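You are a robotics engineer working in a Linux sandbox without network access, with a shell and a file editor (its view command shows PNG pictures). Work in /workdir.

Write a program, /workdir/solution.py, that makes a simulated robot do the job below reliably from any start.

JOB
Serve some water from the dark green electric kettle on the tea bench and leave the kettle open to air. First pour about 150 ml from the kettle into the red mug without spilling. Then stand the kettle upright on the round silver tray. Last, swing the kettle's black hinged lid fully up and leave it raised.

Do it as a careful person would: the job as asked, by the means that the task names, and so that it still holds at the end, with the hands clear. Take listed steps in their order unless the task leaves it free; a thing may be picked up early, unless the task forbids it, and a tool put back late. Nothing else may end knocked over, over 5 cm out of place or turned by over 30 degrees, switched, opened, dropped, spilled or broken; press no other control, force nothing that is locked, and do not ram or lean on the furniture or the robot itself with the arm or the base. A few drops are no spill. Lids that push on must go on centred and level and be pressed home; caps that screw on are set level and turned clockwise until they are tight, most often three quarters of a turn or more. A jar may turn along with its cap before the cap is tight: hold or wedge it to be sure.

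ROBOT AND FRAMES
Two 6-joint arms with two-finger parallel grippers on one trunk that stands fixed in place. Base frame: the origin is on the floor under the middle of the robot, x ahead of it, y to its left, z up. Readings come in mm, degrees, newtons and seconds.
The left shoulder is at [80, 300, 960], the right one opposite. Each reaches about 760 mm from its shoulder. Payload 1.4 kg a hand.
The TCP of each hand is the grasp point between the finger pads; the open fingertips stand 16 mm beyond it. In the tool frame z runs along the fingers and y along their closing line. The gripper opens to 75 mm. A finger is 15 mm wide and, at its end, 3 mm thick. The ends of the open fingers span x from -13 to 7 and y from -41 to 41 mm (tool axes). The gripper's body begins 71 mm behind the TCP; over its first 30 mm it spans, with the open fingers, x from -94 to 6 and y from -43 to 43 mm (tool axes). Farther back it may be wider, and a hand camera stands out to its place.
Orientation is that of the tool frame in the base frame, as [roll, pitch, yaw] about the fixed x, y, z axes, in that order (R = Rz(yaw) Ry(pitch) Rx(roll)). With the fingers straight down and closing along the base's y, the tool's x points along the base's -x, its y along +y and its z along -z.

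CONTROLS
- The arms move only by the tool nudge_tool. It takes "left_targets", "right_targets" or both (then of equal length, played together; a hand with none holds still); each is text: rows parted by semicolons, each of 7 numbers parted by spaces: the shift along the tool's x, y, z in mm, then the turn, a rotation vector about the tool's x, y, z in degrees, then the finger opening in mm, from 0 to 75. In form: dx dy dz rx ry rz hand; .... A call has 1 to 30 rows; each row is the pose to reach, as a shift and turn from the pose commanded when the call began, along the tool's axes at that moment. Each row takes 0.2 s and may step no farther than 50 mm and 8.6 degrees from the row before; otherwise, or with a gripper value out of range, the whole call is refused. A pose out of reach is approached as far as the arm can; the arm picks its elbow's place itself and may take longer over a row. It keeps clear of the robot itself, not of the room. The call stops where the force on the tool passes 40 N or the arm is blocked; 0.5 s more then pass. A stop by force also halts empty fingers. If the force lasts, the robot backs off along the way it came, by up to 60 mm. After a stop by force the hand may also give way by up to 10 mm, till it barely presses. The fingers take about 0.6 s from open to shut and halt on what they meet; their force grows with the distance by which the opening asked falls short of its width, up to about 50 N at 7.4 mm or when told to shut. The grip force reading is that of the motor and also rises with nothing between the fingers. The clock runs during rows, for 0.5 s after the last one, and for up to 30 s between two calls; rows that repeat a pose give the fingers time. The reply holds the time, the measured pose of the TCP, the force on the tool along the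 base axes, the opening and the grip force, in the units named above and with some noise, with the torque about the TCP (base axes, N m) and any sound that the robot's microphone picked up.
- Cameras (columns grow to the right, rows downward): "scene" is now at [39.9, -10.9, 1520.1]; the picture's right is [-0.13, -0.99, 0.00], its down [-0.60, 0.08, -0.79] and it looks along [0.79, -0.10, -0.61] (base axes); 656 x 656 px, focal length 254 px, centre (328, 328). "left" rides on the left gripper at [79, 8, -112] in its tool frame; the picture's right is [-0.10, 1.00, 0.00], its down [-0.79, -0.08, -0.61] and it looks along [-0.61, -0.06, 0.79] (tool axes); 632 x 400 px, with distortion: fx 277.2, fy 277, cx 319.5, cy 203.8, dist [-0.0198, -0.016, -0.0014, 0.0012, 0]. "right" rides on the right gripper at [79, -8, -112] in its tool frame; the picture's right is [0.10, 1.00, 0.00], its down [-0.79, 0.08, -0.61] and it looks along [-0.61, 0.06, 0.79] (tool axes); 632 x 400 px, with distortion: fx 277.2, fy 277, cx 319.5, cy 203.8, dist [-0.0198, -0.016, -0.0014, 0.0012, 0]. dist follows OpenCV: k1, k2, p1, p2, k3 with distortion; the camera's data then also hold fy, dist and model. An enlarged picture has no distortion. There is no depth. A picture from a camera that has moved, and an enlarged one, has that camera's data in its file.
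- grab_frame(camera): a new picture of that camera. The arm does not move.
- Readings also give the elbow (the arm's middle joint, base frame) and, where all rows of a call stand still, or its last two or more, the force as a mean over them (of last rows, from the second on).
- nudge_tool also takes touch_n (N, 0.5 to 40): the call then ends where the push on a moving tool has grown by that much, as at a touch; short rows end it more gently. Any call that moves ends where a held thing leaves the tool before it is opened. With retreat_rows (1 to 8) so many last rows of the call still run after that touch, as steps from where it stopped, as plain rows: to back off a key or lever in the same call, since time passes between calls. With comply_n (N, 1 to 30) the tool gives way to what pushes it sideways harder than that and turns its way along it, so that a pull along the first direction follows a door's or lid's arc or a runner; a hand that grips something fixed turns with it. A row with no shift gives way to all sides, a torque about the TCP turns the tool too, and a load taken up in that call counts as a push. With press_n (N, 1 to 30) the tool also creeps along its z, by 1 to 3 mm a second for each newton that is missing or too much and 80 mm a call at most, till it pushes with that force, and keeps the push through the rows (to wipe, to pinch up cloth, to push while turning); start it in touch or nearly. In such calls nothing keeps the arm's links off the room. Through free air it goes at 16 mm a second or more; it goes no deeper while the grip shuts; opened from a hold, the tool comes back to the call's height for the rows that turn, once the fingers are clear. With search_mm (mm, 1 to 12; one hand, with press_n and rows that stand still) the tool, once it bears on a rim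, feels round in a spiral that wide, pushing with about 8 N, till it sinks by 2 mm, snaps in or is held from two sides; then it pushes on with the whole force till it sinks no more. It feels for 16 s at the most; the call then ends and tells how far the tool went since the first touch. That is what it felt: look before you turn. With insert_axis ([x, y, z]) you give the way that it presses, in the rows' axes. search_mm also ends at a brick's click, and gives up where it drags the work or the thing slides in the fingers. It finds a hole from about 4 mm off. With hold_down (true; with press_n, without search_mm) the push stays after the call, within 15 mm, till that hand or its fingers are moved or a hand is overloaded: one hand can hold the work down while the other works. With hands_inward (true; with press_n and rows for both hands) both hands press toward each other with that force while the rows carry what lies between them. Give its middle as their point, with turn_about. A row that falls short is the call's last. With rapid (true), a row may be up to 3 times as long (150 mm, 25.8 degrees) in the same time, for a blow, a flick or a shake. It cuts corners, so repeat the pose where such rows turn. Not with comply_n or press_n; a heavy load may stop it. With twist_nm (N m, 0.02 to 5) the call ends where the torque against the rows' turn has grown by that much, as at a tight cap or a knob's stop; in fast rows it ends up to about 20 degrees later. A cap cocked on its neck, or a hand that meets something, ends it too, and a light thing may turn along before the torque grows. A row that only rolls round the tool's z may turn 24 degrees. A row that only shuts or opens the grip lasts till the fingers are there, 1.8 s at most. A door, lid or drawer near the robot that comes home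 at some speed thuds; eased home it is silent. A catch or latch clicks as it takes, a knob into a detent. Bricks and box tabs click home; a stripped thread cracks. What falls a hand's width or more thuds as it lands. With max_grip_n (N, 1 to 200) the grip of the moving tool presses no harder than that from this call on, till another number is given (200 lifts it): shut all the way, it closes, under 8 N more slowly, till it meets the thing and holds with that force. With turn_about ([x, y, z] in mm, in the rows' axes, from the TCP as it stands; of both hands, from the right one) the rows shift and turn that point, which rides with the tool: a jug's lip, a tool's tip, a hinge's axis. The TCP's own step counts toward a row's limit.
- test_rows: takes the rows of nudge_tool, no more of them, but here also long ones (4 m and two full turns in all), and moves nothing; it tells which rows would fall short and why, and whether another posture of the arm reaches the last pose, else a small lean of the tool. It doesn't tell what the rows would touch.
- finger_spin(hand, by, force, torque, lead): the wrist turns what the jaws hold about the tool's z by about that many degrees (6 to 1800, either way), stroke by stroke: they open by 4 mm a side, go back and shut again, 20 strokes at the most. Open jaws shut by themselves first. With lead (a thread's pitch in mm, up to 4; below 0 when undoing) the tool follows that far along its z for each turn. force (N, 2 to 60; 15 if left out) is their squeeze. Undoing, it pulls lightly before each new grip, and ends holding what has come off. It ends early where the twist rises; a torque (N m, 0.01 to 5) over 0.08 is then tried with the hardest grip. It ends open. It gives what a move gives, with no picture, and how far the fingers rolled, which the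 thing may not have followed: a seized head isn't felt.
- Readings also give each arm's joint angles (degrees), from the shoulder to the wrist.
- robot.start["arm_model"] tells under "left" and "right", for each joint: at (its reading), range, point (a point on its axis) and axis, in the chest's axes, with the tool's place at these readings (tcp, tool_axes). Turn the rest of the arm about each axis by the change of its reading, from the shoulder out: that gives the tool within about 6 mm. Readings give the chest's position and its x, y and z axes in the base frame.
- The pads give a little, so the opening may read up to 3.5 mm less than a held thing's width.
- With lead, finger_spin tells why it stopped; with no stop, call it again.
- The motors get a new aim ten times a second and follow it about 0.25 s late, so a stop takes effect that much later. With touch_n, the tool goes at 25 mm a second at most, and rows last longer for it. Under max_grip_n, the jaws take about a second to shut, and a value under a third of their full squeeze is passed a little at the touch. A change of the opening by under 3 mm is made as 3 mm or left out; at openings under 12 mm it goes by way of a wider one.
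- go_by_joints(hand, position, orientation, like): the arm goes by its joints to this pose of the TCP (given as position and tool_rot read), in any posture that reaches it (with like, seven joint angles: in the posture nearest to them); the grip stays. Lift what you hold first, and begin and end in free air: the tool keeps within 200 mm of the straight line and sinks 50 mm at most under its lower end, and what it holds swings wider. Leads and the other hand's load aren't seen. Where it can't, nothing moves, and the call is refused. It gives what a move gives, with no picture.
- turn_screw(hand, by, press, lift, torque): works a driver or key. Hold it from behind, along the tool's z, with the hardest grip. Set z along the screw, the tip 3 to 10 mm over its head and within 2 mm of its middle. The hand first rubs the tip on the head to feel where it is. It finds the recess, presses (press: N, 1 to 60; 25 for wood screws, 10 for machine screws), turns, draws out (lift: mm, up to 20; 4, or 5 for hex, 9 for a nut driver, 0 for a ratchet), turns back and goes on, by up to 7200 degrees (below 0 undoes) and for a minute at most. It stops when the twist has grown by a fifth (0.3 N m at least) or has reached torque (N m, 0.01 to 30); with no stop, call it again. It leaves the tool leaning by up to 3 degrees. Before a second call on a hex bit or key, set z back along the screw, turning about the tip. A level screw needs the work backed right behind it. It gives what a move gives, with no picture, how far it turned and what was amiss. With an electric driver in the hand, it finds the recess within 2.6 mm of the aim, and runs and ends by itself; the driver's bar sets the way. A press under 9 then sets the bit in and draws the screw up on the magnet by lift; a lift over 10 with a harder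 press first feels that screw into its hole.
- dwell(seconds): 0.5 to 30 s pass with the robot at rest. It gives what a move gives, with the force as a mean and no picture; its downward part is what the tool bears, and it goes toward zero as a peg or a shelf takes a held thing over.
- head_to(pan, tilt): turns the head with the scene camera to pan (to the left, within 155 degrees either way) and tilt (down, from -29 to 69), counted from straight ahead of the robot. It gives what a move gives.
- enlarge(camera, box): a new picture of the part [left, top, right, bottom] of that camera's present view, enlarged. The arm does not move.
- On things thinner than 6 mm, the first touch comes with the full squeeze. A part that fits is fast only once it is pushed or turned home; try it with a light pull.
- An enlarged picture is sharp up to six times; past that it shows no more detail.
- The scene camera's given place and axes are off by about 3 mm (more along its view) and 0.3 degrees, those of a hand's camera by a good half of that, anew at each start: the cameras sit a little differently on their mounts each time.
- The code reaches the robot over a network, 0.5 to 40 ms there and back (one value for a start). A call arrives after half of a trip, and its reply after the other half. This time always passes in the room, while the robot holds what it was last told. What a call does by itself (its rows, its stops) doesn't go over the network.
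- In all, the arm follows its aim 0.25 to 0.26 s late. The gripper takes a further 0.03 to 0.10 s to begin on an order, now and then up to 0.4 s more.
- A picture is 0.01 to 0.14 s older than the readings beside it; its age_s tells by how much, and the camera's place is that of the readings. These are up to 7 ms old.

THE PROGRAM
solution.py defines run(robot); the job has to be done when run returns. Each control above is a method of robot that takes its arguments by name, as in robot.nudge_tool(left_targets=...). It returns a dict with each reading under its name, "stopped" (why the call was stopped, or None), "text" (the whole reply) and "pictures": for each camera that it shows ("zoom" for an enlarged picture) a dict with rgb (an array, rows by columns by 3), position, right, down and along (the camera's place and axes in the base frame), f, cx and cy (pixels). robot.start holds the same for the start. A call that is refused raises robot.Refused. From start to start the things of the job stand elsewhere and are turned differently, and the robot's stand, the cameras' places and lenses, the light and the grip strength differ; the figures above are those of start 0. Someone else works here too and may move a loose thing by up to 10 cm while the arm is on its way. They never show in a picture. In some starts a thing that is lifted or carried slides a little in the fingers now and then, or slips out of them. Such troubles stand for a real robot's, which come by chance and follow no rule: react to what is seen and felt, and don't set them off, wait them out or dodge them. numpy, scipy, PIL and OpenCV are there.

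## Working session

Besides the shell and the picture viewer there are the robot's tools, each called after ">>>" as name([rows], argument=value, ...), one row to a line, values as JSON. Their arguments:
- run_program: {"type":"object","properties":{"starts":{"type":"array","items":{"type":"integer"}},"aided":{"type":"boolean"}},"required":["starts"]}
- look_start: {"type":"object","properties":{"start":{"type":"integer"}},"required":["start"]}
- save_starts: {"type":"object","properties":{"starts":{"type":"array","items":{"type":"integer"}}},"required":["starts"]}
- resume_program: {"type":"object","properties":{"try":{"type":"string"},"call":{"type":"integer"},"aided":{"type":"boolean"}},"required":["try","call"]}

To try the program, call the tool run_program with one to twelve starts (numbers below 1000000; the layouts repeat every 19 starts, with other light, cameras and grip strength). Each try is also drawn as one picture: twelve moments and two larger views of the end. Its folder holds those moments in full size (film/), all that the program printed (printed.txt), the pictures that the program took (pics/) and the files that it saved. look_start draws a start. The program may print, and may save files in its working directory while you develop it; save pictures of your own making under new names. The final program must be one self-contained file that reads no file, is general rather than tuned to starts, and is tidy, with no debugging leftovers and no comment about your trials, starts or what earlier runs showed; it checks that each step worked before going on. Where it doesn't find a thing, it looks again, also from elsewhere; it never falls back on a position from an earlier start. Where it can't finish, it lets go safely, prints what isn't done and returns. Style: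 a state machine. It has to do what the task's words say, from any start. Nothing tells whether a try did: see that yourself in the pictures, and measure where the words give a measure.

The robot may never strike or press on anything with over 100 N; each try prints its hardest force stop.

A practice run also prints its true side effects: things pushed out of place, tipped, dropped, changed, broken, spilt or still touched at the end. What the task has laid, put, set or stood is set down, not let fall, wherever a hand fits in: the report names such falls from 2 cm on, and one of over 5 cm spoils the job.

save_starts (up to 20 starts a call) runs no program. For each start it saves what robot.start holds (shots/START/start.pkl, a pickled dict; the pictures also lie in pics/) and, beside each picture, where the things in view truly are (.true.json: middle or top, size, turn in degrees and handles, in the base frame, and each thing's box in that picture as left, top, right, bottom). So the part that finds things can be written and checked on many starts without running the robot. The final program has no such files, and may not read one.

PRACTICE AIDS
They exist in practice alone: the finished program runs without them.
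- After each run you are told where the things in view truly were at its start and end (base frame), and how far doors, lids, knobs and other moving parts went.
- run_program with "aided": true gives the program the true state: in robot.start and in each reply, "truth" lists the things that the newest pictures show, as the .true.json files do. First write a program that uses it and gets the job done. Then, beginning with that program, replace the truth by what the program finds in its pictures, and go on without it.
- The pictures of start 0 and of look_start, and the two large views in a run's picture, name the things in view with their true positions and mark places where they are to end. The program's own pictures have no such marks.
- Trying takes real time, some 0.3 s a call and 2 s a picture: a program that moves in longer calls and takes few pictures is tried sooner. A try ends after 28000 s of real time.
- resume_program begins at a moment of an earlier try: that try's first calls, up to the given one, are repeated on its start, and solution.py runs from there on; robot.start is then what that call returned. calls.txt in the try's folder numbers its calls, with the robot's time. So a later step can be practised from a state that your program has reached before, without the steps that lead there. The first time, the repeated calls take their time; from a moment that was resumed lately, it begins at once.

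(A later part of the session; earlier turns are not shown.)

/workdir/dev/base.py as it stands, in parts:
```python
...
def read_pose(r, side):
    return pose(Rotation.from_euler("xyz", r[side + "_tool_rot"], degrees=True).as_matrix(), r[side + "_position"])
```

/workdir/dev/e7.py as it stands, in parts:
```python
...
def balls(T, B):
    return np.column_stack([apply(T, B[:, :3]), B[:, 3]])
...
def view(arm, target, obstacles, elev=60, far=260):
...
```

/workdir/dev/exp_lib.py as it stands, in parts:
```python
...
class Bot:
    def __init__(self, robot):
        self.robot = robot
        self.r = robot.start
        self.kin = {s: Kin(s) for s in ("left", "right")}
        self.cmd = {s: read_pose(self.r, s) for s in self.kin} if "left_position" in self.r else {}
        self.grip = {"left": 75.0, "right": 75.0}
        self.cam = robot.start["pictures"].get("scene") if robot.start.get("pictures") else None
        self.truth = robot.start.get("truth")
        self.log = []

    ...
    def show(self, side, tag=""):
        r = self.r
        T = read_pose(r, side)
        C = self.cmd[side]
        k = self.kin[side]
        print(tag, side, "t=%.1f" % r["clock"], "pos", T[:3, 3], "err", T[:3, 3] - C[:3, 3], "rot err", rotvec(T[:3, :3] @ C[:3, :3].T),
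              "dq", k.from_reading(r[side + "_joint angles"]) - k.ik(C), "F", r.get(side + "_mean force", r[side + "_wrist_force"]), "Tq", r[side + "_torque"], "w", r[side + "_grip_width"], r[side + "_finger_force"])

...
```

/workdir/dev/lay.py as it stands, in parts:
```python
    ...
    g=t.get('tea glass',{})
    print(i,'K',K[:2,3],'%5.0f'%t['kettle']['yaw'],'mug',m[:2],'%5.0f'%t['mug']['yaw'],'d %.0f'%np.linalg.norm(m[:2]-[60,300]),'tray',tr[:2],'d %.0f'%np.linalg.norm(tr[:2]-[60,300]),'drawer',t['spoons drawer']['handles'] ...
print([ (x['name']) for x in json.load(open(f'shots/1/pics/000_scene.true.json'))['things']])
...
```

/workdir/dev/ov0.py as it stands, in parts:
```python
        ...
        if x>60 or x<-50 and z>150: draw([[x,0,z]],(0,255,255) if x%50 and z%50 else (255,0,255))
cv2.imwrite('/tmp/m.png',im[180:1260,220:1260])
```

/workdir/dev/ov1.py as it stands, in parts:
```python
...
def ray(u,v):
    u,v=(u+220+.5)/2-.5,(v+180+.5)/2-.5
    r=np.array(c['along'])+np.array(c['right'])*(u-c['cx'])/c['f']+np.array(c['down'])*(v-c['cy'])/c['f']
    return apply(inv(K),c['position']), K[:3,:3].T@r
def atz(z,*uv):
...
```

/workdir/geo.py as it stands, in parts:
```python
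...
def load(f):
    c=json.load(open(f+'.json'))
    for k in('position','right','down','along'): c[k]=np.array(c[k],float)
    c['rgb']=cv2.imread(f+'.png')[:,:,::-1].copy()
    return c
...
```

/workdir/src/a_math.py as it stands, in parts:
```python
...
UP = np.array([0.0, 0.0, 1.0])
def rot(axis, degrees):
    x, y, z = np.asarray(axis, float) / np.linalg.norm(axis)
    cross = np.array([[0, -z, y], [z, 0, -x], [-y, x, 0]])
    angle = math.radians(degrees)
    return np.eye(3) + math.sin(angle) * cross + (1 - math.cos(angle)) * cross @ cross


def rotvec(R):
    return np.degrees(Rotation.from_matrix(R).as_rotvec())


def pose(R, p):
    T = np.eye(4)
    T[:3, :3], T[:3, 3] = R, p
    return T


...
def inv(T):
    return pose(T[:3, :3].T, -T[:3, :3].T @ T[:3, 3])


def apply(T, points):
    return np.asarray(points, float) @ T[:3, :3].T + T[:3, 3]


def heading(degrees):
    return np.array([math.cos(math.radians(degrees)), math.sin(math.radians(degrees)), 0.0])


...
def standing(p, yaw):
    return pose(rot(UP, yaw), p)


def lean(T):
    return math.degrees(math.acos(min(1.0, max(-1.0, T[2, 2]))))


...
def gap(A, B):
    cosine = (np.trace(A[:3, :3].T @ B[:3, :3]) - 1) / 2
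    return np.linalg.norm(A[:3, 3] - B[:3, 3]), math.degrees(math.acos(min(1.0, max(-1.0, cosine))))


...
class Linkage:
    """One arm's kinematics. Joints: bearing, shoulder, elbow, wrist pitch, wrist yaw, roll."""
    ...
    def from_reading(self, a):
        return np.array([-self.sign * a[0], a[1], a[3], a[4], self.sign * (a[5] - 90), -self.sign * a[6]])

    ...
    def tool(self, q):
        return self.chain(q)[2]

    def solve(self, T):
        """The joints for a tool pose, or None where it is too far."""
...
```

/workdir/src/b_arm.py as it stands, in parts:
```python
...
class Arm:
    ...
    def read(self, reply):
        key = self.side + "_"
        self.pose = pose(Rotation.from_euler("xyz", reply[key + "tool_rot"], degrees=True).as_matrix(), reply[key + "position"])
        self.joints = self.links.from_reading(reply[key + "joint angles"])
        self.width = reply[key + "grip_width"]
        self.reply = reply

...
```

```bash
cd /workdir; cat > src/c_vision.py <<'E'

# ---------------------------------------------------------------- fitting outlines to pictures

GREEN, RED, EDGE = range(3)     # what marks an outline: green inside it, red inside it, or any contrast


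def unit(v):
    return v / (np.linalg.norm(v, axis=-1, keepdims=True) + 1e-9)


def ring(radius, z, start=0.0, end=360.0):
    a = np.radians(np.linspace(start, end, int(abs(end - start) / 4) + 2))
    return np.column_stack([radius * np.cos(a), radius * np.sin(a), np.full(len(a), float(z))])


def traced(corners, step=4.0):
    """Evenly spaced points along a chain of corners."""
    corners = np.asarray(corners, float)
    way = np.concatenate([[0.0], np.cumsum(np.linalg.norm(np.diff(corners, axis=0), axis=1))])
    n = max(2, round(way[-1] / step))
    return np.column_stack([np.interp((np.arange(n) + 0.5) * way[-1] / n, way, c) for c in corners.T])


def outline(eye, corners, cue, inside=None, radius=0.0, step=4.0):
    """Rows of point, outward direction across the line of sight, and cue. With no inside, both flanks of a tube."""
    points = traced(corners, step)
    across = unit(np.cross(points - eye, np.gradient(points, axis=0)))
    if inside is None:
        points, across = np.vstack([points, points]), np.vstack([across, -across])
    else:
        across *= np.sign(((points - inside) * across).sum(1, keepdims=True))
    return np.column_stack([points + radius * across, across, np.full(len(points), cue)])


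def flanks(eye, profile, cue):
    """The two sides of a turned body with this profile of (radius, z)."""
    r, z = traced(profile).T
    cosine = (r - np.gradient(r, z) * (z - eye[2])) / math.hypot(eye[0], eye[1])
    if np.abs(cosine).max() > 0.97:
        return np.zeros((0, 7))
    angles = [math.atan2(eye[1], eye[0]) + side * np.arccos(cosine) for side in (1, -1)]
    return np.vstack([outline(eye, np.column_stack([r * np.cos(a), r * np.sin(a), z]), cue, UP * z.mean()) for a in angles])


def rounded(eye, centre, radii):
    """The outline of an ellipsoid."""
    sight = unit((eye - centre) / radii)
    u = unit(np.cross(sight, [0.1, 0.2, 1.0]))
    circle = ring(1, 0)
    return outline(eye, centre + radii * (circle[:, :1] * u + circle[:, 1:2] * np.cross(sight, u)), EDGE, centre, step=2.5)


def unhidden(eye, rows, solid):
    """The rows whose line of sight passes through no part of the solid."""
    points = rows[:, :3] + 1.5 * rows[:, 3:6]
    path = points[:, None] + unit(eye - points)[:, None] * np.r_[4:40:4, 40:220:9][:, None]
    return rows[~solid(path).any(1)]


def spread(shifts, turns, about=(0, 0, 0)):
    """The covariance of a pose that is unsure by these shifts along, and turns about, its own axes through a point."""
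    twists = np.eye(6)
    twists[3:, :3] = np.cross(about, np.eye(3)) * math.pi / 180
    twists *= np.r_[np.broadcast_to(shifts, 3), np.broadcast_to(turns, 3)][:, None]
    return twists.T @ twists


class View:
    """A picture, its camera, and the balls (centre and radius) of what may stand in front."""

    def __init__(self, picture, balls):
        axes = np.column_stack([picture["right"], picture["down"], picture["along"]])
        self.frame = pose(Rotation.from_matrix(axes).as_matrix(), picture["position"])
        self.f, self.centre = picture["f"], np.array([picture["cx"], picture["cy"]])
        self.size = np.array(picture["rgb"].shape[1::-1])
        self.balls = balls
        self.logs = np.log(cv2.GaussianBlur(np.asarray(picture["rgb"], np.float32), (0, 0), 0.8) + 8)
        hue = self.logs[..., 1] - self.logs[..., 0]
        self.cues = np.dstack([np.clip((hue - 0.08) / 0.25, 0, 1), np.clip((-hue - 0.25) / 0.6, 0, 1), self.logs.mean(2)])

    def project(self, points):
        local = apply(inv(self.frame), points)
        return self.centre + self.f * local[..., :2] / np.maximum(local[..., 2:], 1.0)

    def on_level(self, pixels, z):
        """Where the pixels' rays meet the height z."""
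        pixels = (np.asarray(pixels, float) - self.centre) / self.f
        rays = np.concatenate([pixels, np.ones_like(pixels[..., :1])], -1) @ self.frame[:3, :3].T
        return self.frame[:3, 3] + rays * (z - self.frame[2, 3]) / rays[..., 2:]

    def sample(self, image, points):
        uv = self.project(points).astype(np.float32)
        return cv2.remap(image, uv[..., 0], uv[..., 1], cv2.INTER_LINEAR, borderMode=cv2.BORDER_REPLICATE)

    def shows(self, points):
        uv, sight = self.project(points), points - self.frame[:3, 3]
        centres = self.balls[:, :3] - self.frame[:3, 3]
        s = np.clip(sight @ centres.T / (sight ** 2).sum(1, keepdims=True), 0, 1)
        behind = (np.linalg.norm(s[..., None] * sight[:, None] - centres, axis=2) < self.balls[:, 3]).any(1)
        return ~behind & ((uv > 3) & (uv < self.size - 4)).all(1)

    def edges(self, model, T, offsets):
        """The model's visible outline at the pose T, and how strongly an edge peaks at each offset across it."""
        rows = model(apply(inv(T), self.frame[:3, 3]))
        rows = rows[self.shows(apply(T, rows[:, :3]))]
        if len(rows) == 0:
            return rows, np.zeros((0, len(offsets)))
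        points, across = apply(T, rows[:, :3]), rows[:, 3:6] @ T[:3, :3].T
        along = unit(np.cross(across, points - self.frame[:3, 3]))
        lines = points[:, None] + across[:, None] * offsets[:, None]
        half = max(0.7, offsets[1] - offsets[0]) * across[:, None]
        step = sum(self.sample(self.cues, lines + a * along[:, None] - half) - self.sample(self.cues, lines + a * along[:, None] + half)
                   for a in (-1.2, 0, 1.2)) / 3
        contrast = np.abs(step[..., EDGE]) + 0.4 * np.abs(step[..., GREEN]) + 0.4 * np.abs(step[..., RED])
        cue = rows[:, 6:]
        strength = np.where(cue == GREEN, step[..., GREEN], np.where(cue == RED, step[..., RED], contrast))
        strength = cv2.GaussianBlur(np.maximum(strength, 0), (5, 1), 1.0)
        peak = (strength > np.roll(strength, 1, 1)) & (strength >= np.roll(strength, -1, 1))
        peak[:, [0, -1]] = False
        peaks = peak * strength ** 2 / (strength ** 2 + 0.15 ** 2)
        return rows, peaks / np.maximum(1.0, peaks.sum(1, keepdims=True) / max(1.5, offsets[-1] / 8))


def fit(views, model, guess, unsure, reaches=(25.0, 8.0, 3.0)):
    """The pose near the guess that lays the model's outline on the views' edges, and how many points found one of how many."""
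    prior = np.linalg.inv(unsure)
    random = np.random.default_rng(1)
    twist, T, found, rows = np.zeros(6), guess, 0, []
    for reach in reaches:
        offsets = np.linspace(-reach, reach, 65 if reach > 5 else 25)
        rows, peaks = map(np.vstack, zip(*(view.edges(model, T, offsets) for view in views)))
        if len(rows) < 20:
            return guess, 0, len(rows)
        J = np.column_stack([rows[:, 3:6], np.cross(rows[:, :3], rows[:, 3:6]) * math.pi / 180])
        JJ = (J[:, :, None] * J[:, None, :]).reshape(-1, 36)
        scatter = np.linalg.inv(prior + JJ.mean(0).reshape(6, 6) * (1.5 / reach) ** 2)
        steps = random.multivariate_normal(np.zeros(6), scatter, 80 if reach > 5 else 8, check_valid="ignore")
        steps[0] = 0
        for width in np.maximum(reach / np.array([5.0, 9.0, 16.0]), 0.6):
            kernel = np.exp(-0.5 * ((offsets[:, None] - offsets) / width) ** 2)
            masses, moments = peaks @ kernel, (peaks * offsets) @ kernel
            for _ in range(4):
                at = np.arange(len(rows)), np.clip(np.rint((steps @ J.T + reach) / (offsets[1] - offsets[0])), 0, len(offsets) - 1).astype(int)
                mass = masses[at]
                trust = 0.5 / width ** 2 / (mass + 0.2)
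                normal = ((trust * mass) @ JJ).reshape(-1, 6, 6) + prior
                steps = np.linalg.solve(normal, ((trust * moments[at]) @ J - prior @ twist)[..., None])[..., 0]
        best = np.argmax(np.log(mass + 0.2).sum(1) - ((twist + steps) @ prior * (twist + steps)).sum(1))
        twist, found = twist + steps[best], int((mass[best] > 0.15).sum())
        T = T @ pose(Rotation.from_rotvec(steps[best, 3:], degrees=True).as_matrix(), steps[best, :3])
    return T, found, len(rows)
E
cat > dev/vlib.py <<'E'
import pickle,sys,json,glob,os,time
for f in ('a_math','c_vision','d_things'):
    if os.path.exists('/workdir/src/%s.py'%f): exec(open('/workdir/src/%s.py'%f).read())
np.set_printoptions(precision=1,suppress=True,linewidth=200)
NONE=np.zeros((0,4))
def loadpic(f):
    c=json.load(open(f+'.json')); c['rgb']=cv2.imread(f+'.png')[:,:,::-1].copy()
    if 'dist' in c:
        Km=np.array([[c['f'],0,c['cx']],[0,c['fy'],c['cy']],[0,0,1]]); K2=Km.copy(); K2[1,1]=c['f']
        c['rgb']=cv2.undistort(c['rgb'],Km,np.array(c['dist'],float),None,K2)
    return c
def overlay(pic,view,items,S=1,gamma=0.7):
    im=cv2.resize((255*(pic['rgb']/255.)**gamma).astype(np.uint8)[:,:,::-1],None,fx=S,fy=S,interpolation=cv2.INTER_CUBIC)
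    for model,T,*col in items:
        off=np.linspace(-3,3,25)
        rows,peaks=view.edges(model,T,off)
        ok=(peaks@np.exp(-0.5*(off/0.6)**2))>0.15
        for (u,v),o in zip((view.project(apply(T,rows[:,:3]))+.5)*S-.5,ok):
            cv2.circle(im,(int(round(u*4)),int(round(v*4))),4,col[0] if col else (0,255,255) if o else (255,0,255),-1,cv2.LINE_AA,2)
    return im
def sheet(ims,cols,w,out='/tmp/m.png'):
    ims=[cv2.resize(i,(w,int(i.shape[0]*w/i.shape[1])),interpolation=cv2.INTER_AREA) for i in ims]
    rows=[ims[j:j+cols] for j in range(0,len(ims),cols)]
    hs=[max(i.shape[0] for i in r) for r in rows]
    W=np.zeros((sum(hs),cols*w,3),np.uint8)
    for j,r in enumerate(rows):
        for k,i in enumerate(r): W[sum(hs[:j]):sum(hs[:j])+i.shape[0],k*w:k*w+w]=i
    cv2.imwrite(out,W)
def diff(A,B):
    D=inv(A)@B
    return np.r_[D[:3,3],rotvec(D[:3,:3])]
E
cat > dev/bundle.py <<'E'
exec(open('/workdir/dev/vlib.py').read())
P=dict(r0=77.5,z0=16,r1=69.5,r2=60,z2=194,hx=121,ht=177,hb=48,hr=11,c1=22,c2=20,lr=57,lz=201,lt=3,lx=-41,kx=-14,kz=222,kr=12.5,kh=5.5,g0=-113,g1=-92.5,gz0=33,gz1=144.5,
       pa=-61,p0=100,p1=126,pw=11,pz=28,s0=81,s1=73,s2=63.3,sz=195)
def make(P):
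    p=type('P',(),P)
    prof=np.array([[p.r0,p.z0],[p.r1,105],[p.r2,p.z2]])
    rad=lambda z: np.interp(z,prof[:,1],prof[:,0])
    def corner(cx,cz,r,a0,a1):
        q=ring(r,0,a0,a1); return np.column_stack([cx+q[:,0],0*q[:,0],cz+q[:,1]])
    H=np.vstack([[[64,0,p.ht]],corner(p.hx-p.c1,p.ht-p.c1,p.c1,90,0),corner(p.hx-p.c2,p.hb+p.c2,p.c2,0,-90),[[78,0,p.hb]]])
    Hs=traced(H,8)
    a=math.degrees(math.acos(p.lx/p.lr))
    lid=ring(p.lr,p.lz,-a,a); lid=np.vstack([lid,lid[:1]])
    knob=np.array([p.kx,0,p.kz]); kr=np.array([p.kr,p.kr,p.kh])
    g=[rad(z)*heading(a)+z*UP for a,z in ((p.g0,p.gz0),(p.g0,p.gz1),(p.g1,p.gz1),(p.g1,p.gz0),(p.g0,p.gz0))]
    pad=np.array([[p.p0,-p.pw,p.pz],[p.p1,-p.pw,p.pz],[p.p1,p.pw,p.pz],[p.p0,p.pw,p.pz]])@rot(UP,p.pa).T
    sp=[r*heading(a)+p.sz*UP for r,a in ((60.5,140),(p.s2,156),(p.s1,168),(p.s0-1.5,174),(p.s0,180),(p.s0-1.5,186),(p.s1,192),(p.s2,204),(60.5,220))]
    def solid(X):
        r,z=np.hypot(X[...,0],X[...,1]),X[...,2]
        s=(r<rad(z)-1.5)&(z>0)&(z<np.where(X[...,0]>-42,203,192))
        s|=(((X-knob)/kr)**2).sum(-1)<1
        s|=(np.linalg.norm(X[...,None,:]-Hs,axis=-1)<p.hr).any(-1)
        return s
    def model(eye,raw=False):
        parts=[flanks(eye,prof,GREEN),outline(eye,ring(p.r0,p.z0),GREEN,ring(p.r0,p.z0)[0]*0+UP*1e4),outline(eye,ring(p.r2,p.z2,-135,135),GREEN,-UP*1e4),
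               outline(eye,H,EDGE,radius=p.hr),outline(eye,lid,EDGE,UP*p.lz,p.lt),rounded(eye,knob,kr),outline(eye,g,EDGE,np.mean(g[:4],0)),outline(eye,pad,EDGE,pad.mean(0),2),outline(eye,sp,EDGE,UP*p.sz,step=3)]
        rows=np.vstack(parts)
        return rows if raw else unhidden(eye,rows,solid)
    return model
if __name__=='__main__':
    model=make(P); ims=[]
    for s in (19,24,32,33):
        d=pickle.load(open(f'runs/025_start{s}/data.pkl','rb')); c=d['pics']['kettle']; v=View(c,NONE)
        t=time.time(); T,f,n=fit([v],model,d['K']@standing([8,-6,0],6),spread([15,15,3],[.5,.5,8])); print(diff(d['K'],T),f,n,time.time()-t)
        ims.append(overlay(c,v,[(model,T)],2)[150:1300,100:1250])
    sheet(ims[1:3],2,950)
E
python3 dev/bundle.py
```

```text
[-5.3  2.8 -0.6  0.4  0.2 -0.5] 363 475 0.1067037582397461
[-2.5 -5.  -4.  -0.1 -0.3 -0.6] 340 462 0.09577202796936035
[-1.   0.4 -1.3 -0.3  0.4 -0.4] 395 522 0.10205888748168945
[-7.2  5.4  3.3  0.   0.3 -0.7] 395 520 0.09479069709777832
```

View /tmp/m.png

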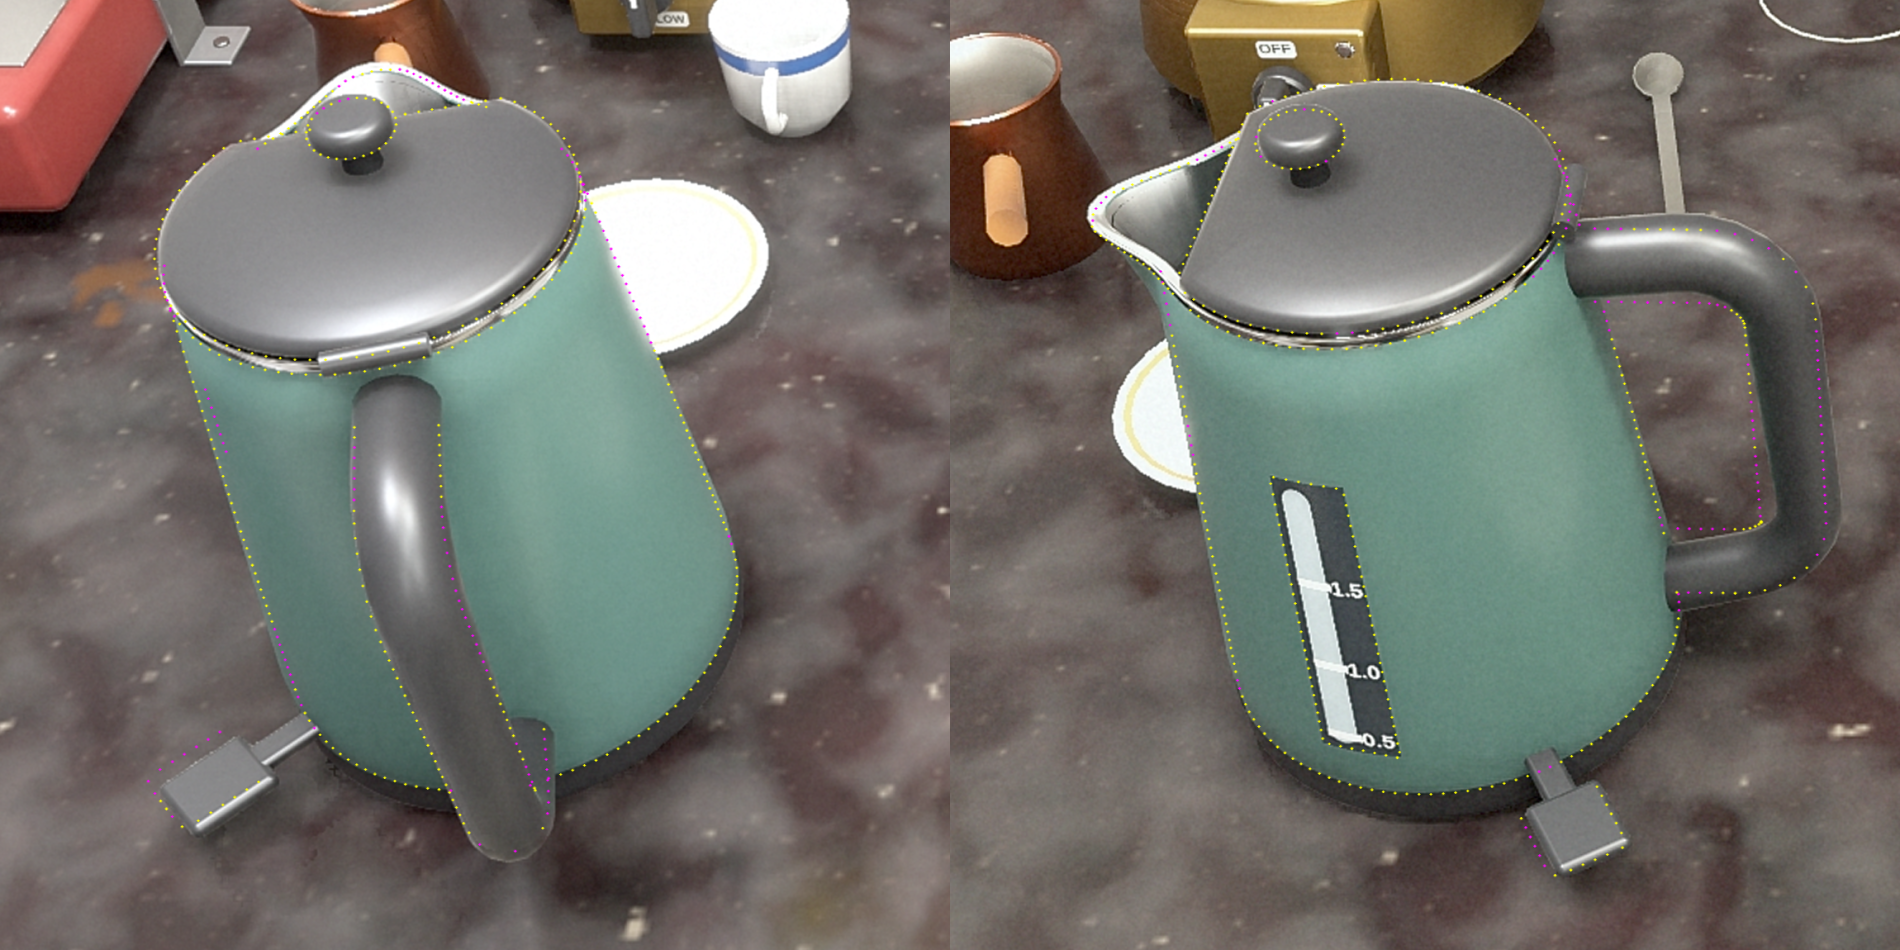

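```bash
cd /workdir; python3 - <<'E'
exec(open('/workdir/dev/vlib.py').read())
ims=[]
for f in ('runs/017_start1/pics/035_zoom','runs/022_start1/pics/167_scene','runs/023_start1/pics/188_zoom','runs/023_start1/pics/212_zoom'):
    c=loadpic(f); im=(255*(c['rgb']/255.)**0.7).astype(np.uint8)[:,:,::-1]
    if 'scene' in f: im=cv2.resize(im[170:400,300:530],(656,656),interpolation=cv2.INTER_CUBIC)
    ims.append(im)
sheet(ims,4,480)
E
tail -n 14 runs/022_start1/printed.txt | cut -c1-220
```

```text
80 lean 76.6 spout [ -8.1  -4.2 121.1] None [4.22, 1.07, -9.03] [0.05, -0.32, -0.09]
82 lean 78.1 spout [-11.9  -6.5 122.3] None [-3.93, -1.6, -13.39] [0.07, -0.38, -0.05]
84 lean 79.9 spout [-11.4  -6.2 123.2] None [-2.68, -1.42, -11.97] [0.11, -0.37, -0.02]
86 lean 81.8 spout [-12.4  -6.7 122.6] None [-4.32, -1.78, -13.27] [0.12, -0.44, -0.02]
88 lean 84.1 spout [-13.4  -7.2 123.8] None [-2.66, -1.33, -11.12] [0.13, -0.42, -0.02]
90 lean 86.1 spout [-13.7  -8.2 122.3] None [-4.36, -1.93, -12.82] [0.14, -0.5, -0.01]
92 lean 88.7 spout [-15.2  -7.5 123.5] None [-3.58, -1.61, -11.99] [0.15, -0.49, -0.03]
94 lean 90.4 spout [-14.   -8.7 124.9] None [-3.65, -1.77, -12.04] [0.2, -0.51, -0.02]
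96 lean 92.2 spout [-14.3  -8.1 125.7] None [-4.35, -2.09, -12.06] [0.25, -0.55, 0.0]
```

View /tmp/m.png

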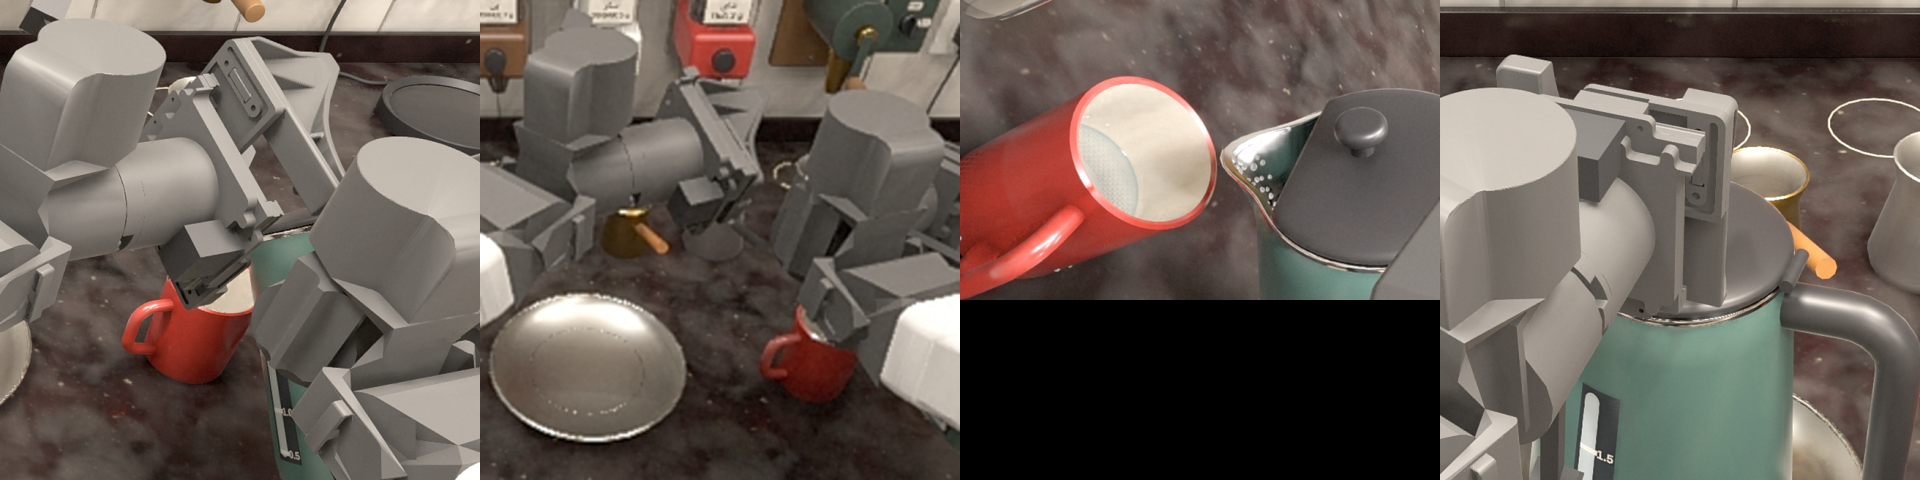

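```bash
cd /workdir; python3 - <<'E'
exec(open('/workdir/dev/vlib.py').read())
for s in range(19):
    r=pickle.load(open(f'shots/{s}/start.pkl','rb'))
    t={x['name']:x for x in json.load(open(f'shots/{s}/pics/000_scene.true.json'))['things']}
    o=''
    for side in('left','right'):
        L=Linkage(side); q=L.from_reading(r[side+'_joint angles'])
        T=pose(Rotation.from_euler("xyz", r[side+"_tool_rot"], degrees=True).as_matrix(), r[side+"_position"])
        o+=f" {T[:3,3].round()} q {q.round()} gap %.1f %.1f |"%gap(T,L.tool(q))
    d=t['spoons drawer']
    print(s,o.replace('  ',' '),d['handles'][0][:2],d['axis'][:2], r['head pan, tilt'])
print([k for k in r])
print(r['pictures']['left'].keys())
E
```

```text
0  [308. 301. 885.] q [ -0.  8. 118. 53.  0.  0.] gap 0.2 0.1 | [ 306. -301. 884.] q [ -0.  8. 118. 54. -0. -0.] gap 0.3 0.0 | [450.0, 21.0] [-1.0, 0.0] [-7.3, 37.5]
1  [ 305. 300. 1033.] q [-0. 5. 87. 88. 0. -0.] gap 0.3 0.0 | [ 237. -463. 1035.] q [-36.  1. 91. 88. -0. -36.] gap 0.4 0.1 | [350.0, 121.0] [-1.0, 0.0] [-4.2, 40.7]
2  [307. 300. 885.] q [ -0.  8. 118. 53.  0.  0.] gap 0.3 0.1 | [ 305. -301. 884.] q [ 0.  8. 118. 54. -0. -0.] gap 0.6 0.1 | [450.0, 121.0] [-1.0, 0.0] [5.3, 40.6]
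3  [308. 301. 885.] q [ -0.  8. 118. 53.  0.  0.] gap 0.4 0.0 | [ 307. -303. 884.] q [ -0.  8. 118. 53. -0. -0.] gap 0.4 0.1 | [450.0, 221.0] [-1.0, 0.0] [-0.4, 33.9]
4  [ 316. 300. 1033.] q [-0. 5. 87. 85. 0. 0.] gap 0.1 0.0 | [ 236. -462. 1034.] q [-36.  1. 91. 88. -0. -36.] gap 0.3 0.1 | [350.0, 121.0] [-1.0, 0.0] [0.1, 51.6]
5  [ 305. 300. 1033.] q [ 0. 5. 88. 88. -0. 0.] gap 0.5 0.0 | [ 236. -463. 1034.] q [-36.  1. 91. 88. -0. -36.] gap 0.5 0.1 | [350.0, 71.0] [-1.0, 0.0] [2.1, 44.8]
6  [ 306. 300. 1034.] q [-0. 5. 87. 88. 0. 0.] gap 0.1 0.0 | [ 237. -463. 1035.] q [-36.  1. 91. 88. -0. -36.] gap 0.3 0.1 | [300.0, 171.0] [-1.0, 0.0] [1.5, 43.4]
7  [378. 408. 885.] q [16. 26. 94. 60. 0. 17.] gap 0.5 0.1 | [ 307. -299. 884.] q [ 0.  8. 118. 54.  0. -0.] gap 0.3 0.0 | [450.0, 121.0] [-1.0, 0.0] [4.4, 46.2]
8  [ 292. 377. 1033.] q [15. 4. 88. 88. 0. 15.] gap 0.1 0.0 | [ 237. -463. 1035.] q [-36.  1. 91. 88. -0. -36.] gap 0.2 0.1 | [350.0, 171.0] [-1.0, 0.0] [4.6, 55.7]
9  [ 293. 377. 1033.] q [16. 4. 88. 88. 0. 16.] gap 0.3 0.1 | [ 237. -463. 1034.] q [-36.  1. 91. 88. -0. -36.] gap 0.3 0.1 | [350.0, 121.0] [-1.0, 0.0] [9.5, 45.9]
10  [302. 300. 888.] q [ 0.  8. 118. 55. -0.  0.] gap 0.4 0.1 | [ 307. -302. 884.] q [ -0.  8. 118. 54. -0. -0.] gap 0.2 0.1 | [400.0, 71.0] [-1.0, 0.0] [-7.5, 51.7]
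11  [ 306. 300. 1033.] q [ 0. 5. 87. 88. -0. 0.] gap 0.4 0.1 | [ 238. -464. 1035.] q [-36.  1. 91. 87. -0. -36.] gap 0.7 0.1 | [350.0, 71.0] [-1.0, 0.0] [-9.5, 40.7]
12  [308. 300. 885.] q [ -0.  8. 118. 53.  0.  0.] gap 0.5 0.1 | [ 308. -300. 884.] q [ -0.  8. 118. 53.  0. -0.] gap 0.2 0.1 | [450.0, 21.0] [-1.0, 0.0] [-0.1, 47.8]
13  [ 306. 301. 1033.] q [-0. 5. 87. 88. 0. 0.] gap 0.4 0.1 | [ 237. -464. 1035.] q [-36.  1. 91. 88. -0. -36.] gap 0.4 0.0 | [350.0, 121.0] [-1.0, 0.0] [-6.7, 51.8]
14  [ 290. 377. 1033.] q [16. 4. 88. 88. 0. 16.] gap 0.2 0.1 | [ 236. -461. 1034.] q [-36.  1. 91. 88. -0. -36.] gap 0.4 0.0 | [300.0, 121.0] [-1.0, 0.0] [-3.7, 55.7]
15  [ 306. 300. 1033.] q [-0. 5. 87. 88. 0. 0.] gap 0.1 0.1 | [ 236. -463. 1035.] q [-36.  1. 91. 88. -0. -36.] gap 0.2 0.1 | [350.0, 121.0] [-1.0, 0.0] [-2.9, 55.8]
16  [ 306. 300. 1033.] q [-0. 5. 87. 88. 0. -0.] gap 0.4 0.1 | [ 236. -462. 1034.] q [-36.  1. 91. 88. -0. -36.] gap 0.2 0.1 | [350.0, 121.0] [-1.0, 0.0] [-3.0, 34.5]
17  [ 292. 378. 1033.] q [15. 4. 88. 88. 0. 16.] gap 0.5 0.0 | [ 236. -462. 1034.] q [-36.  1. 91. 88. -0. -36.] gap 0.5 0.0 | [300.0, 121.0] [-1.0, 0.0] [5.6, 60.1]
18  [375. 408. 889.] q [16. 26. 94. 61. 0. 17.] gap 0.6 0.1 | [ 306. -299. 884.] q [ 0.  8. 118. 54.  0. -0.] gap 0.1 0.1 | [450.0, 121.0] [-1.0, 0.0] [1.1, 41.4]
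['stopped', 'text', 'clock', 'left_position', 'left_tool_rot', 'left_wrist_force', 'left_torque', 'left_grip_width', 'left_finger_force', 'left_joint angles', 'left_elbow', 'right_position', 'right_tool_rot', 'right_wrist_force', 'right_torque', 'right_grip_width', 'right_finger_force', 'right_joint angles', 'right_elbow', 'chest position', 'chest axes', 'head pan, tilt', 'pictures', 'arm_model']
dict_keys(['position', 'right', 'down', 'along', 'f', 'cx', 'cy', 'fy', 'dist', 'model', 'age_s', 'rgb'])
```

```bash
cd /workdir; sed -i 's/hx=121,/hx=122,hx2=123.5,/; s/corner(p.hx-p.c2,p.hb+p.c2/corner(p.hx2-p.c2,p.hb+p.c2/' dev/bundle.py
cat > dev/bundle2.py <<'E'
__name__='x'
exec(open('/workdir/dev/bundle.py').read())
data=[]
for s in (19,24,32,33):
    d=pickle.load(open(f'runs/025_start{s}/data.pkl','rb')); c=d['pics']['kettle']
    data.append([c,View(c,NONE),d['K'],spread([8,8,2],[.4,.4,2]),d['K']])
for f in ('runs/022_start1/pics/141_zoom','runs/022_start1/pics/166_zoom','runs/023_start1/pics/188_zoom'):
    c=loadpic(f); v=View(c,NONE); best=None
    model=make(P)
    for tilt in (35,50,65,80):
      for yaw in (170,185,200):
        R=rot(UP,yaw)@rot([0,1,0],-tilt)
        uv={'141':(315,200),'166':(330,205),'188':(343,210)}[f[-8:-5]]
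        ray=unit(v.frame[:3,:3]@np.r_[(np.array(uv)-v.centre)/v.f,1])
        tip=v.frame[:3,3]+ray*385
        T,a,n=fit([v],model,pose(R,tip-R@[-81,0,195]),spread(15,8,[-81,0,195]))
        if best is None or a>best[1]: best=T,a,n
    print(best[1:],lean(best[0]))
    data.append([c,v,best[0],spread(10,5,[-81,0,195]),best[0]])
off=np.linspace(-3,3,25); kern=np.exp(-0.5*(off/0.7)**2)
def score(P):
    m=make(P); return sum((lambda r:(r[1]@kern).mean())(d[1].edges(m,d[2],off)) for d in data)
for it in range(3):
    m=make(P)
    for d in data: d[2]=fit([d[1]],m,d[2] if it else d[4],d[3],(8,3))[0]
    base=score(P); print(it,base)
    for k in P:
        if k=='r0': continue
        for step in ((2,1,.5) if it==0 else (1,.5,.25)):
            for sg in (1,-1):
                s=score({**P,k:P[k]+sg*step})
                if s>base+1e-3: base=s; P[k]+=sg*step; break
print(P); m=make(P)
for d in data[:4]: print(diff(d[4],d[2]))
sheet([overlay(d[0],d[1],[(m,d[2])],2) for d in (data[5],data[6])]+[overlay(d[0],d[1],[(m,d[2])],2)[150:1300,100:1250] for d in (data[0],data[3])],2,900)
E
time python3 dev/bundle2.py
```

```text
(151, 166) 77.129134274298
(151, 174) 85.5193815529079
(128, 158) 58.48970138881617
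0 4.010553732196937
1 4.422408240643846
2 4.543502097641036
{'r0': 77.5, 'z0': 16.5, 'r1': 69.25, 'r2': 60, 'z2': 194, 'hx': 122.75, 'hx2': 126.0, 'ht': 177.75, 'hb': 48.0, 'hr': 11.5, 'c1': 23, 'c2': 22.5, 'lr': 56.75, 'lz': 200.5, 'lt': 3, 'lx': -40.5, 'kx': -13.75, 'kz': 223.25, 'kr': 12.5, 'kh': 7.0, 'g0': -113, 'g1': -93.0, 'gz0': 32.5, 'gz1': 144.5, 'pa': -59, 'p0': 100.5, 'p1': 123, 'pw': 10, 'pz': 28, 's0': 81.5, 's1': 73.5, 's2': 63.3, 'sz': 197.5}
[-4.6  3.  -0.1  0.4  0.2  0.1]
[-2.  -4.7 -3.2 -0.  -0.2 -0.1]
[-1.1  0.5 -1.6 -0.2  0.3 -0.1]
[-6.8  5.1  4.1  0.1  0.3 -0.8]
real	1m46.505s
user	1m32.797s
sys	0m13.458s
```

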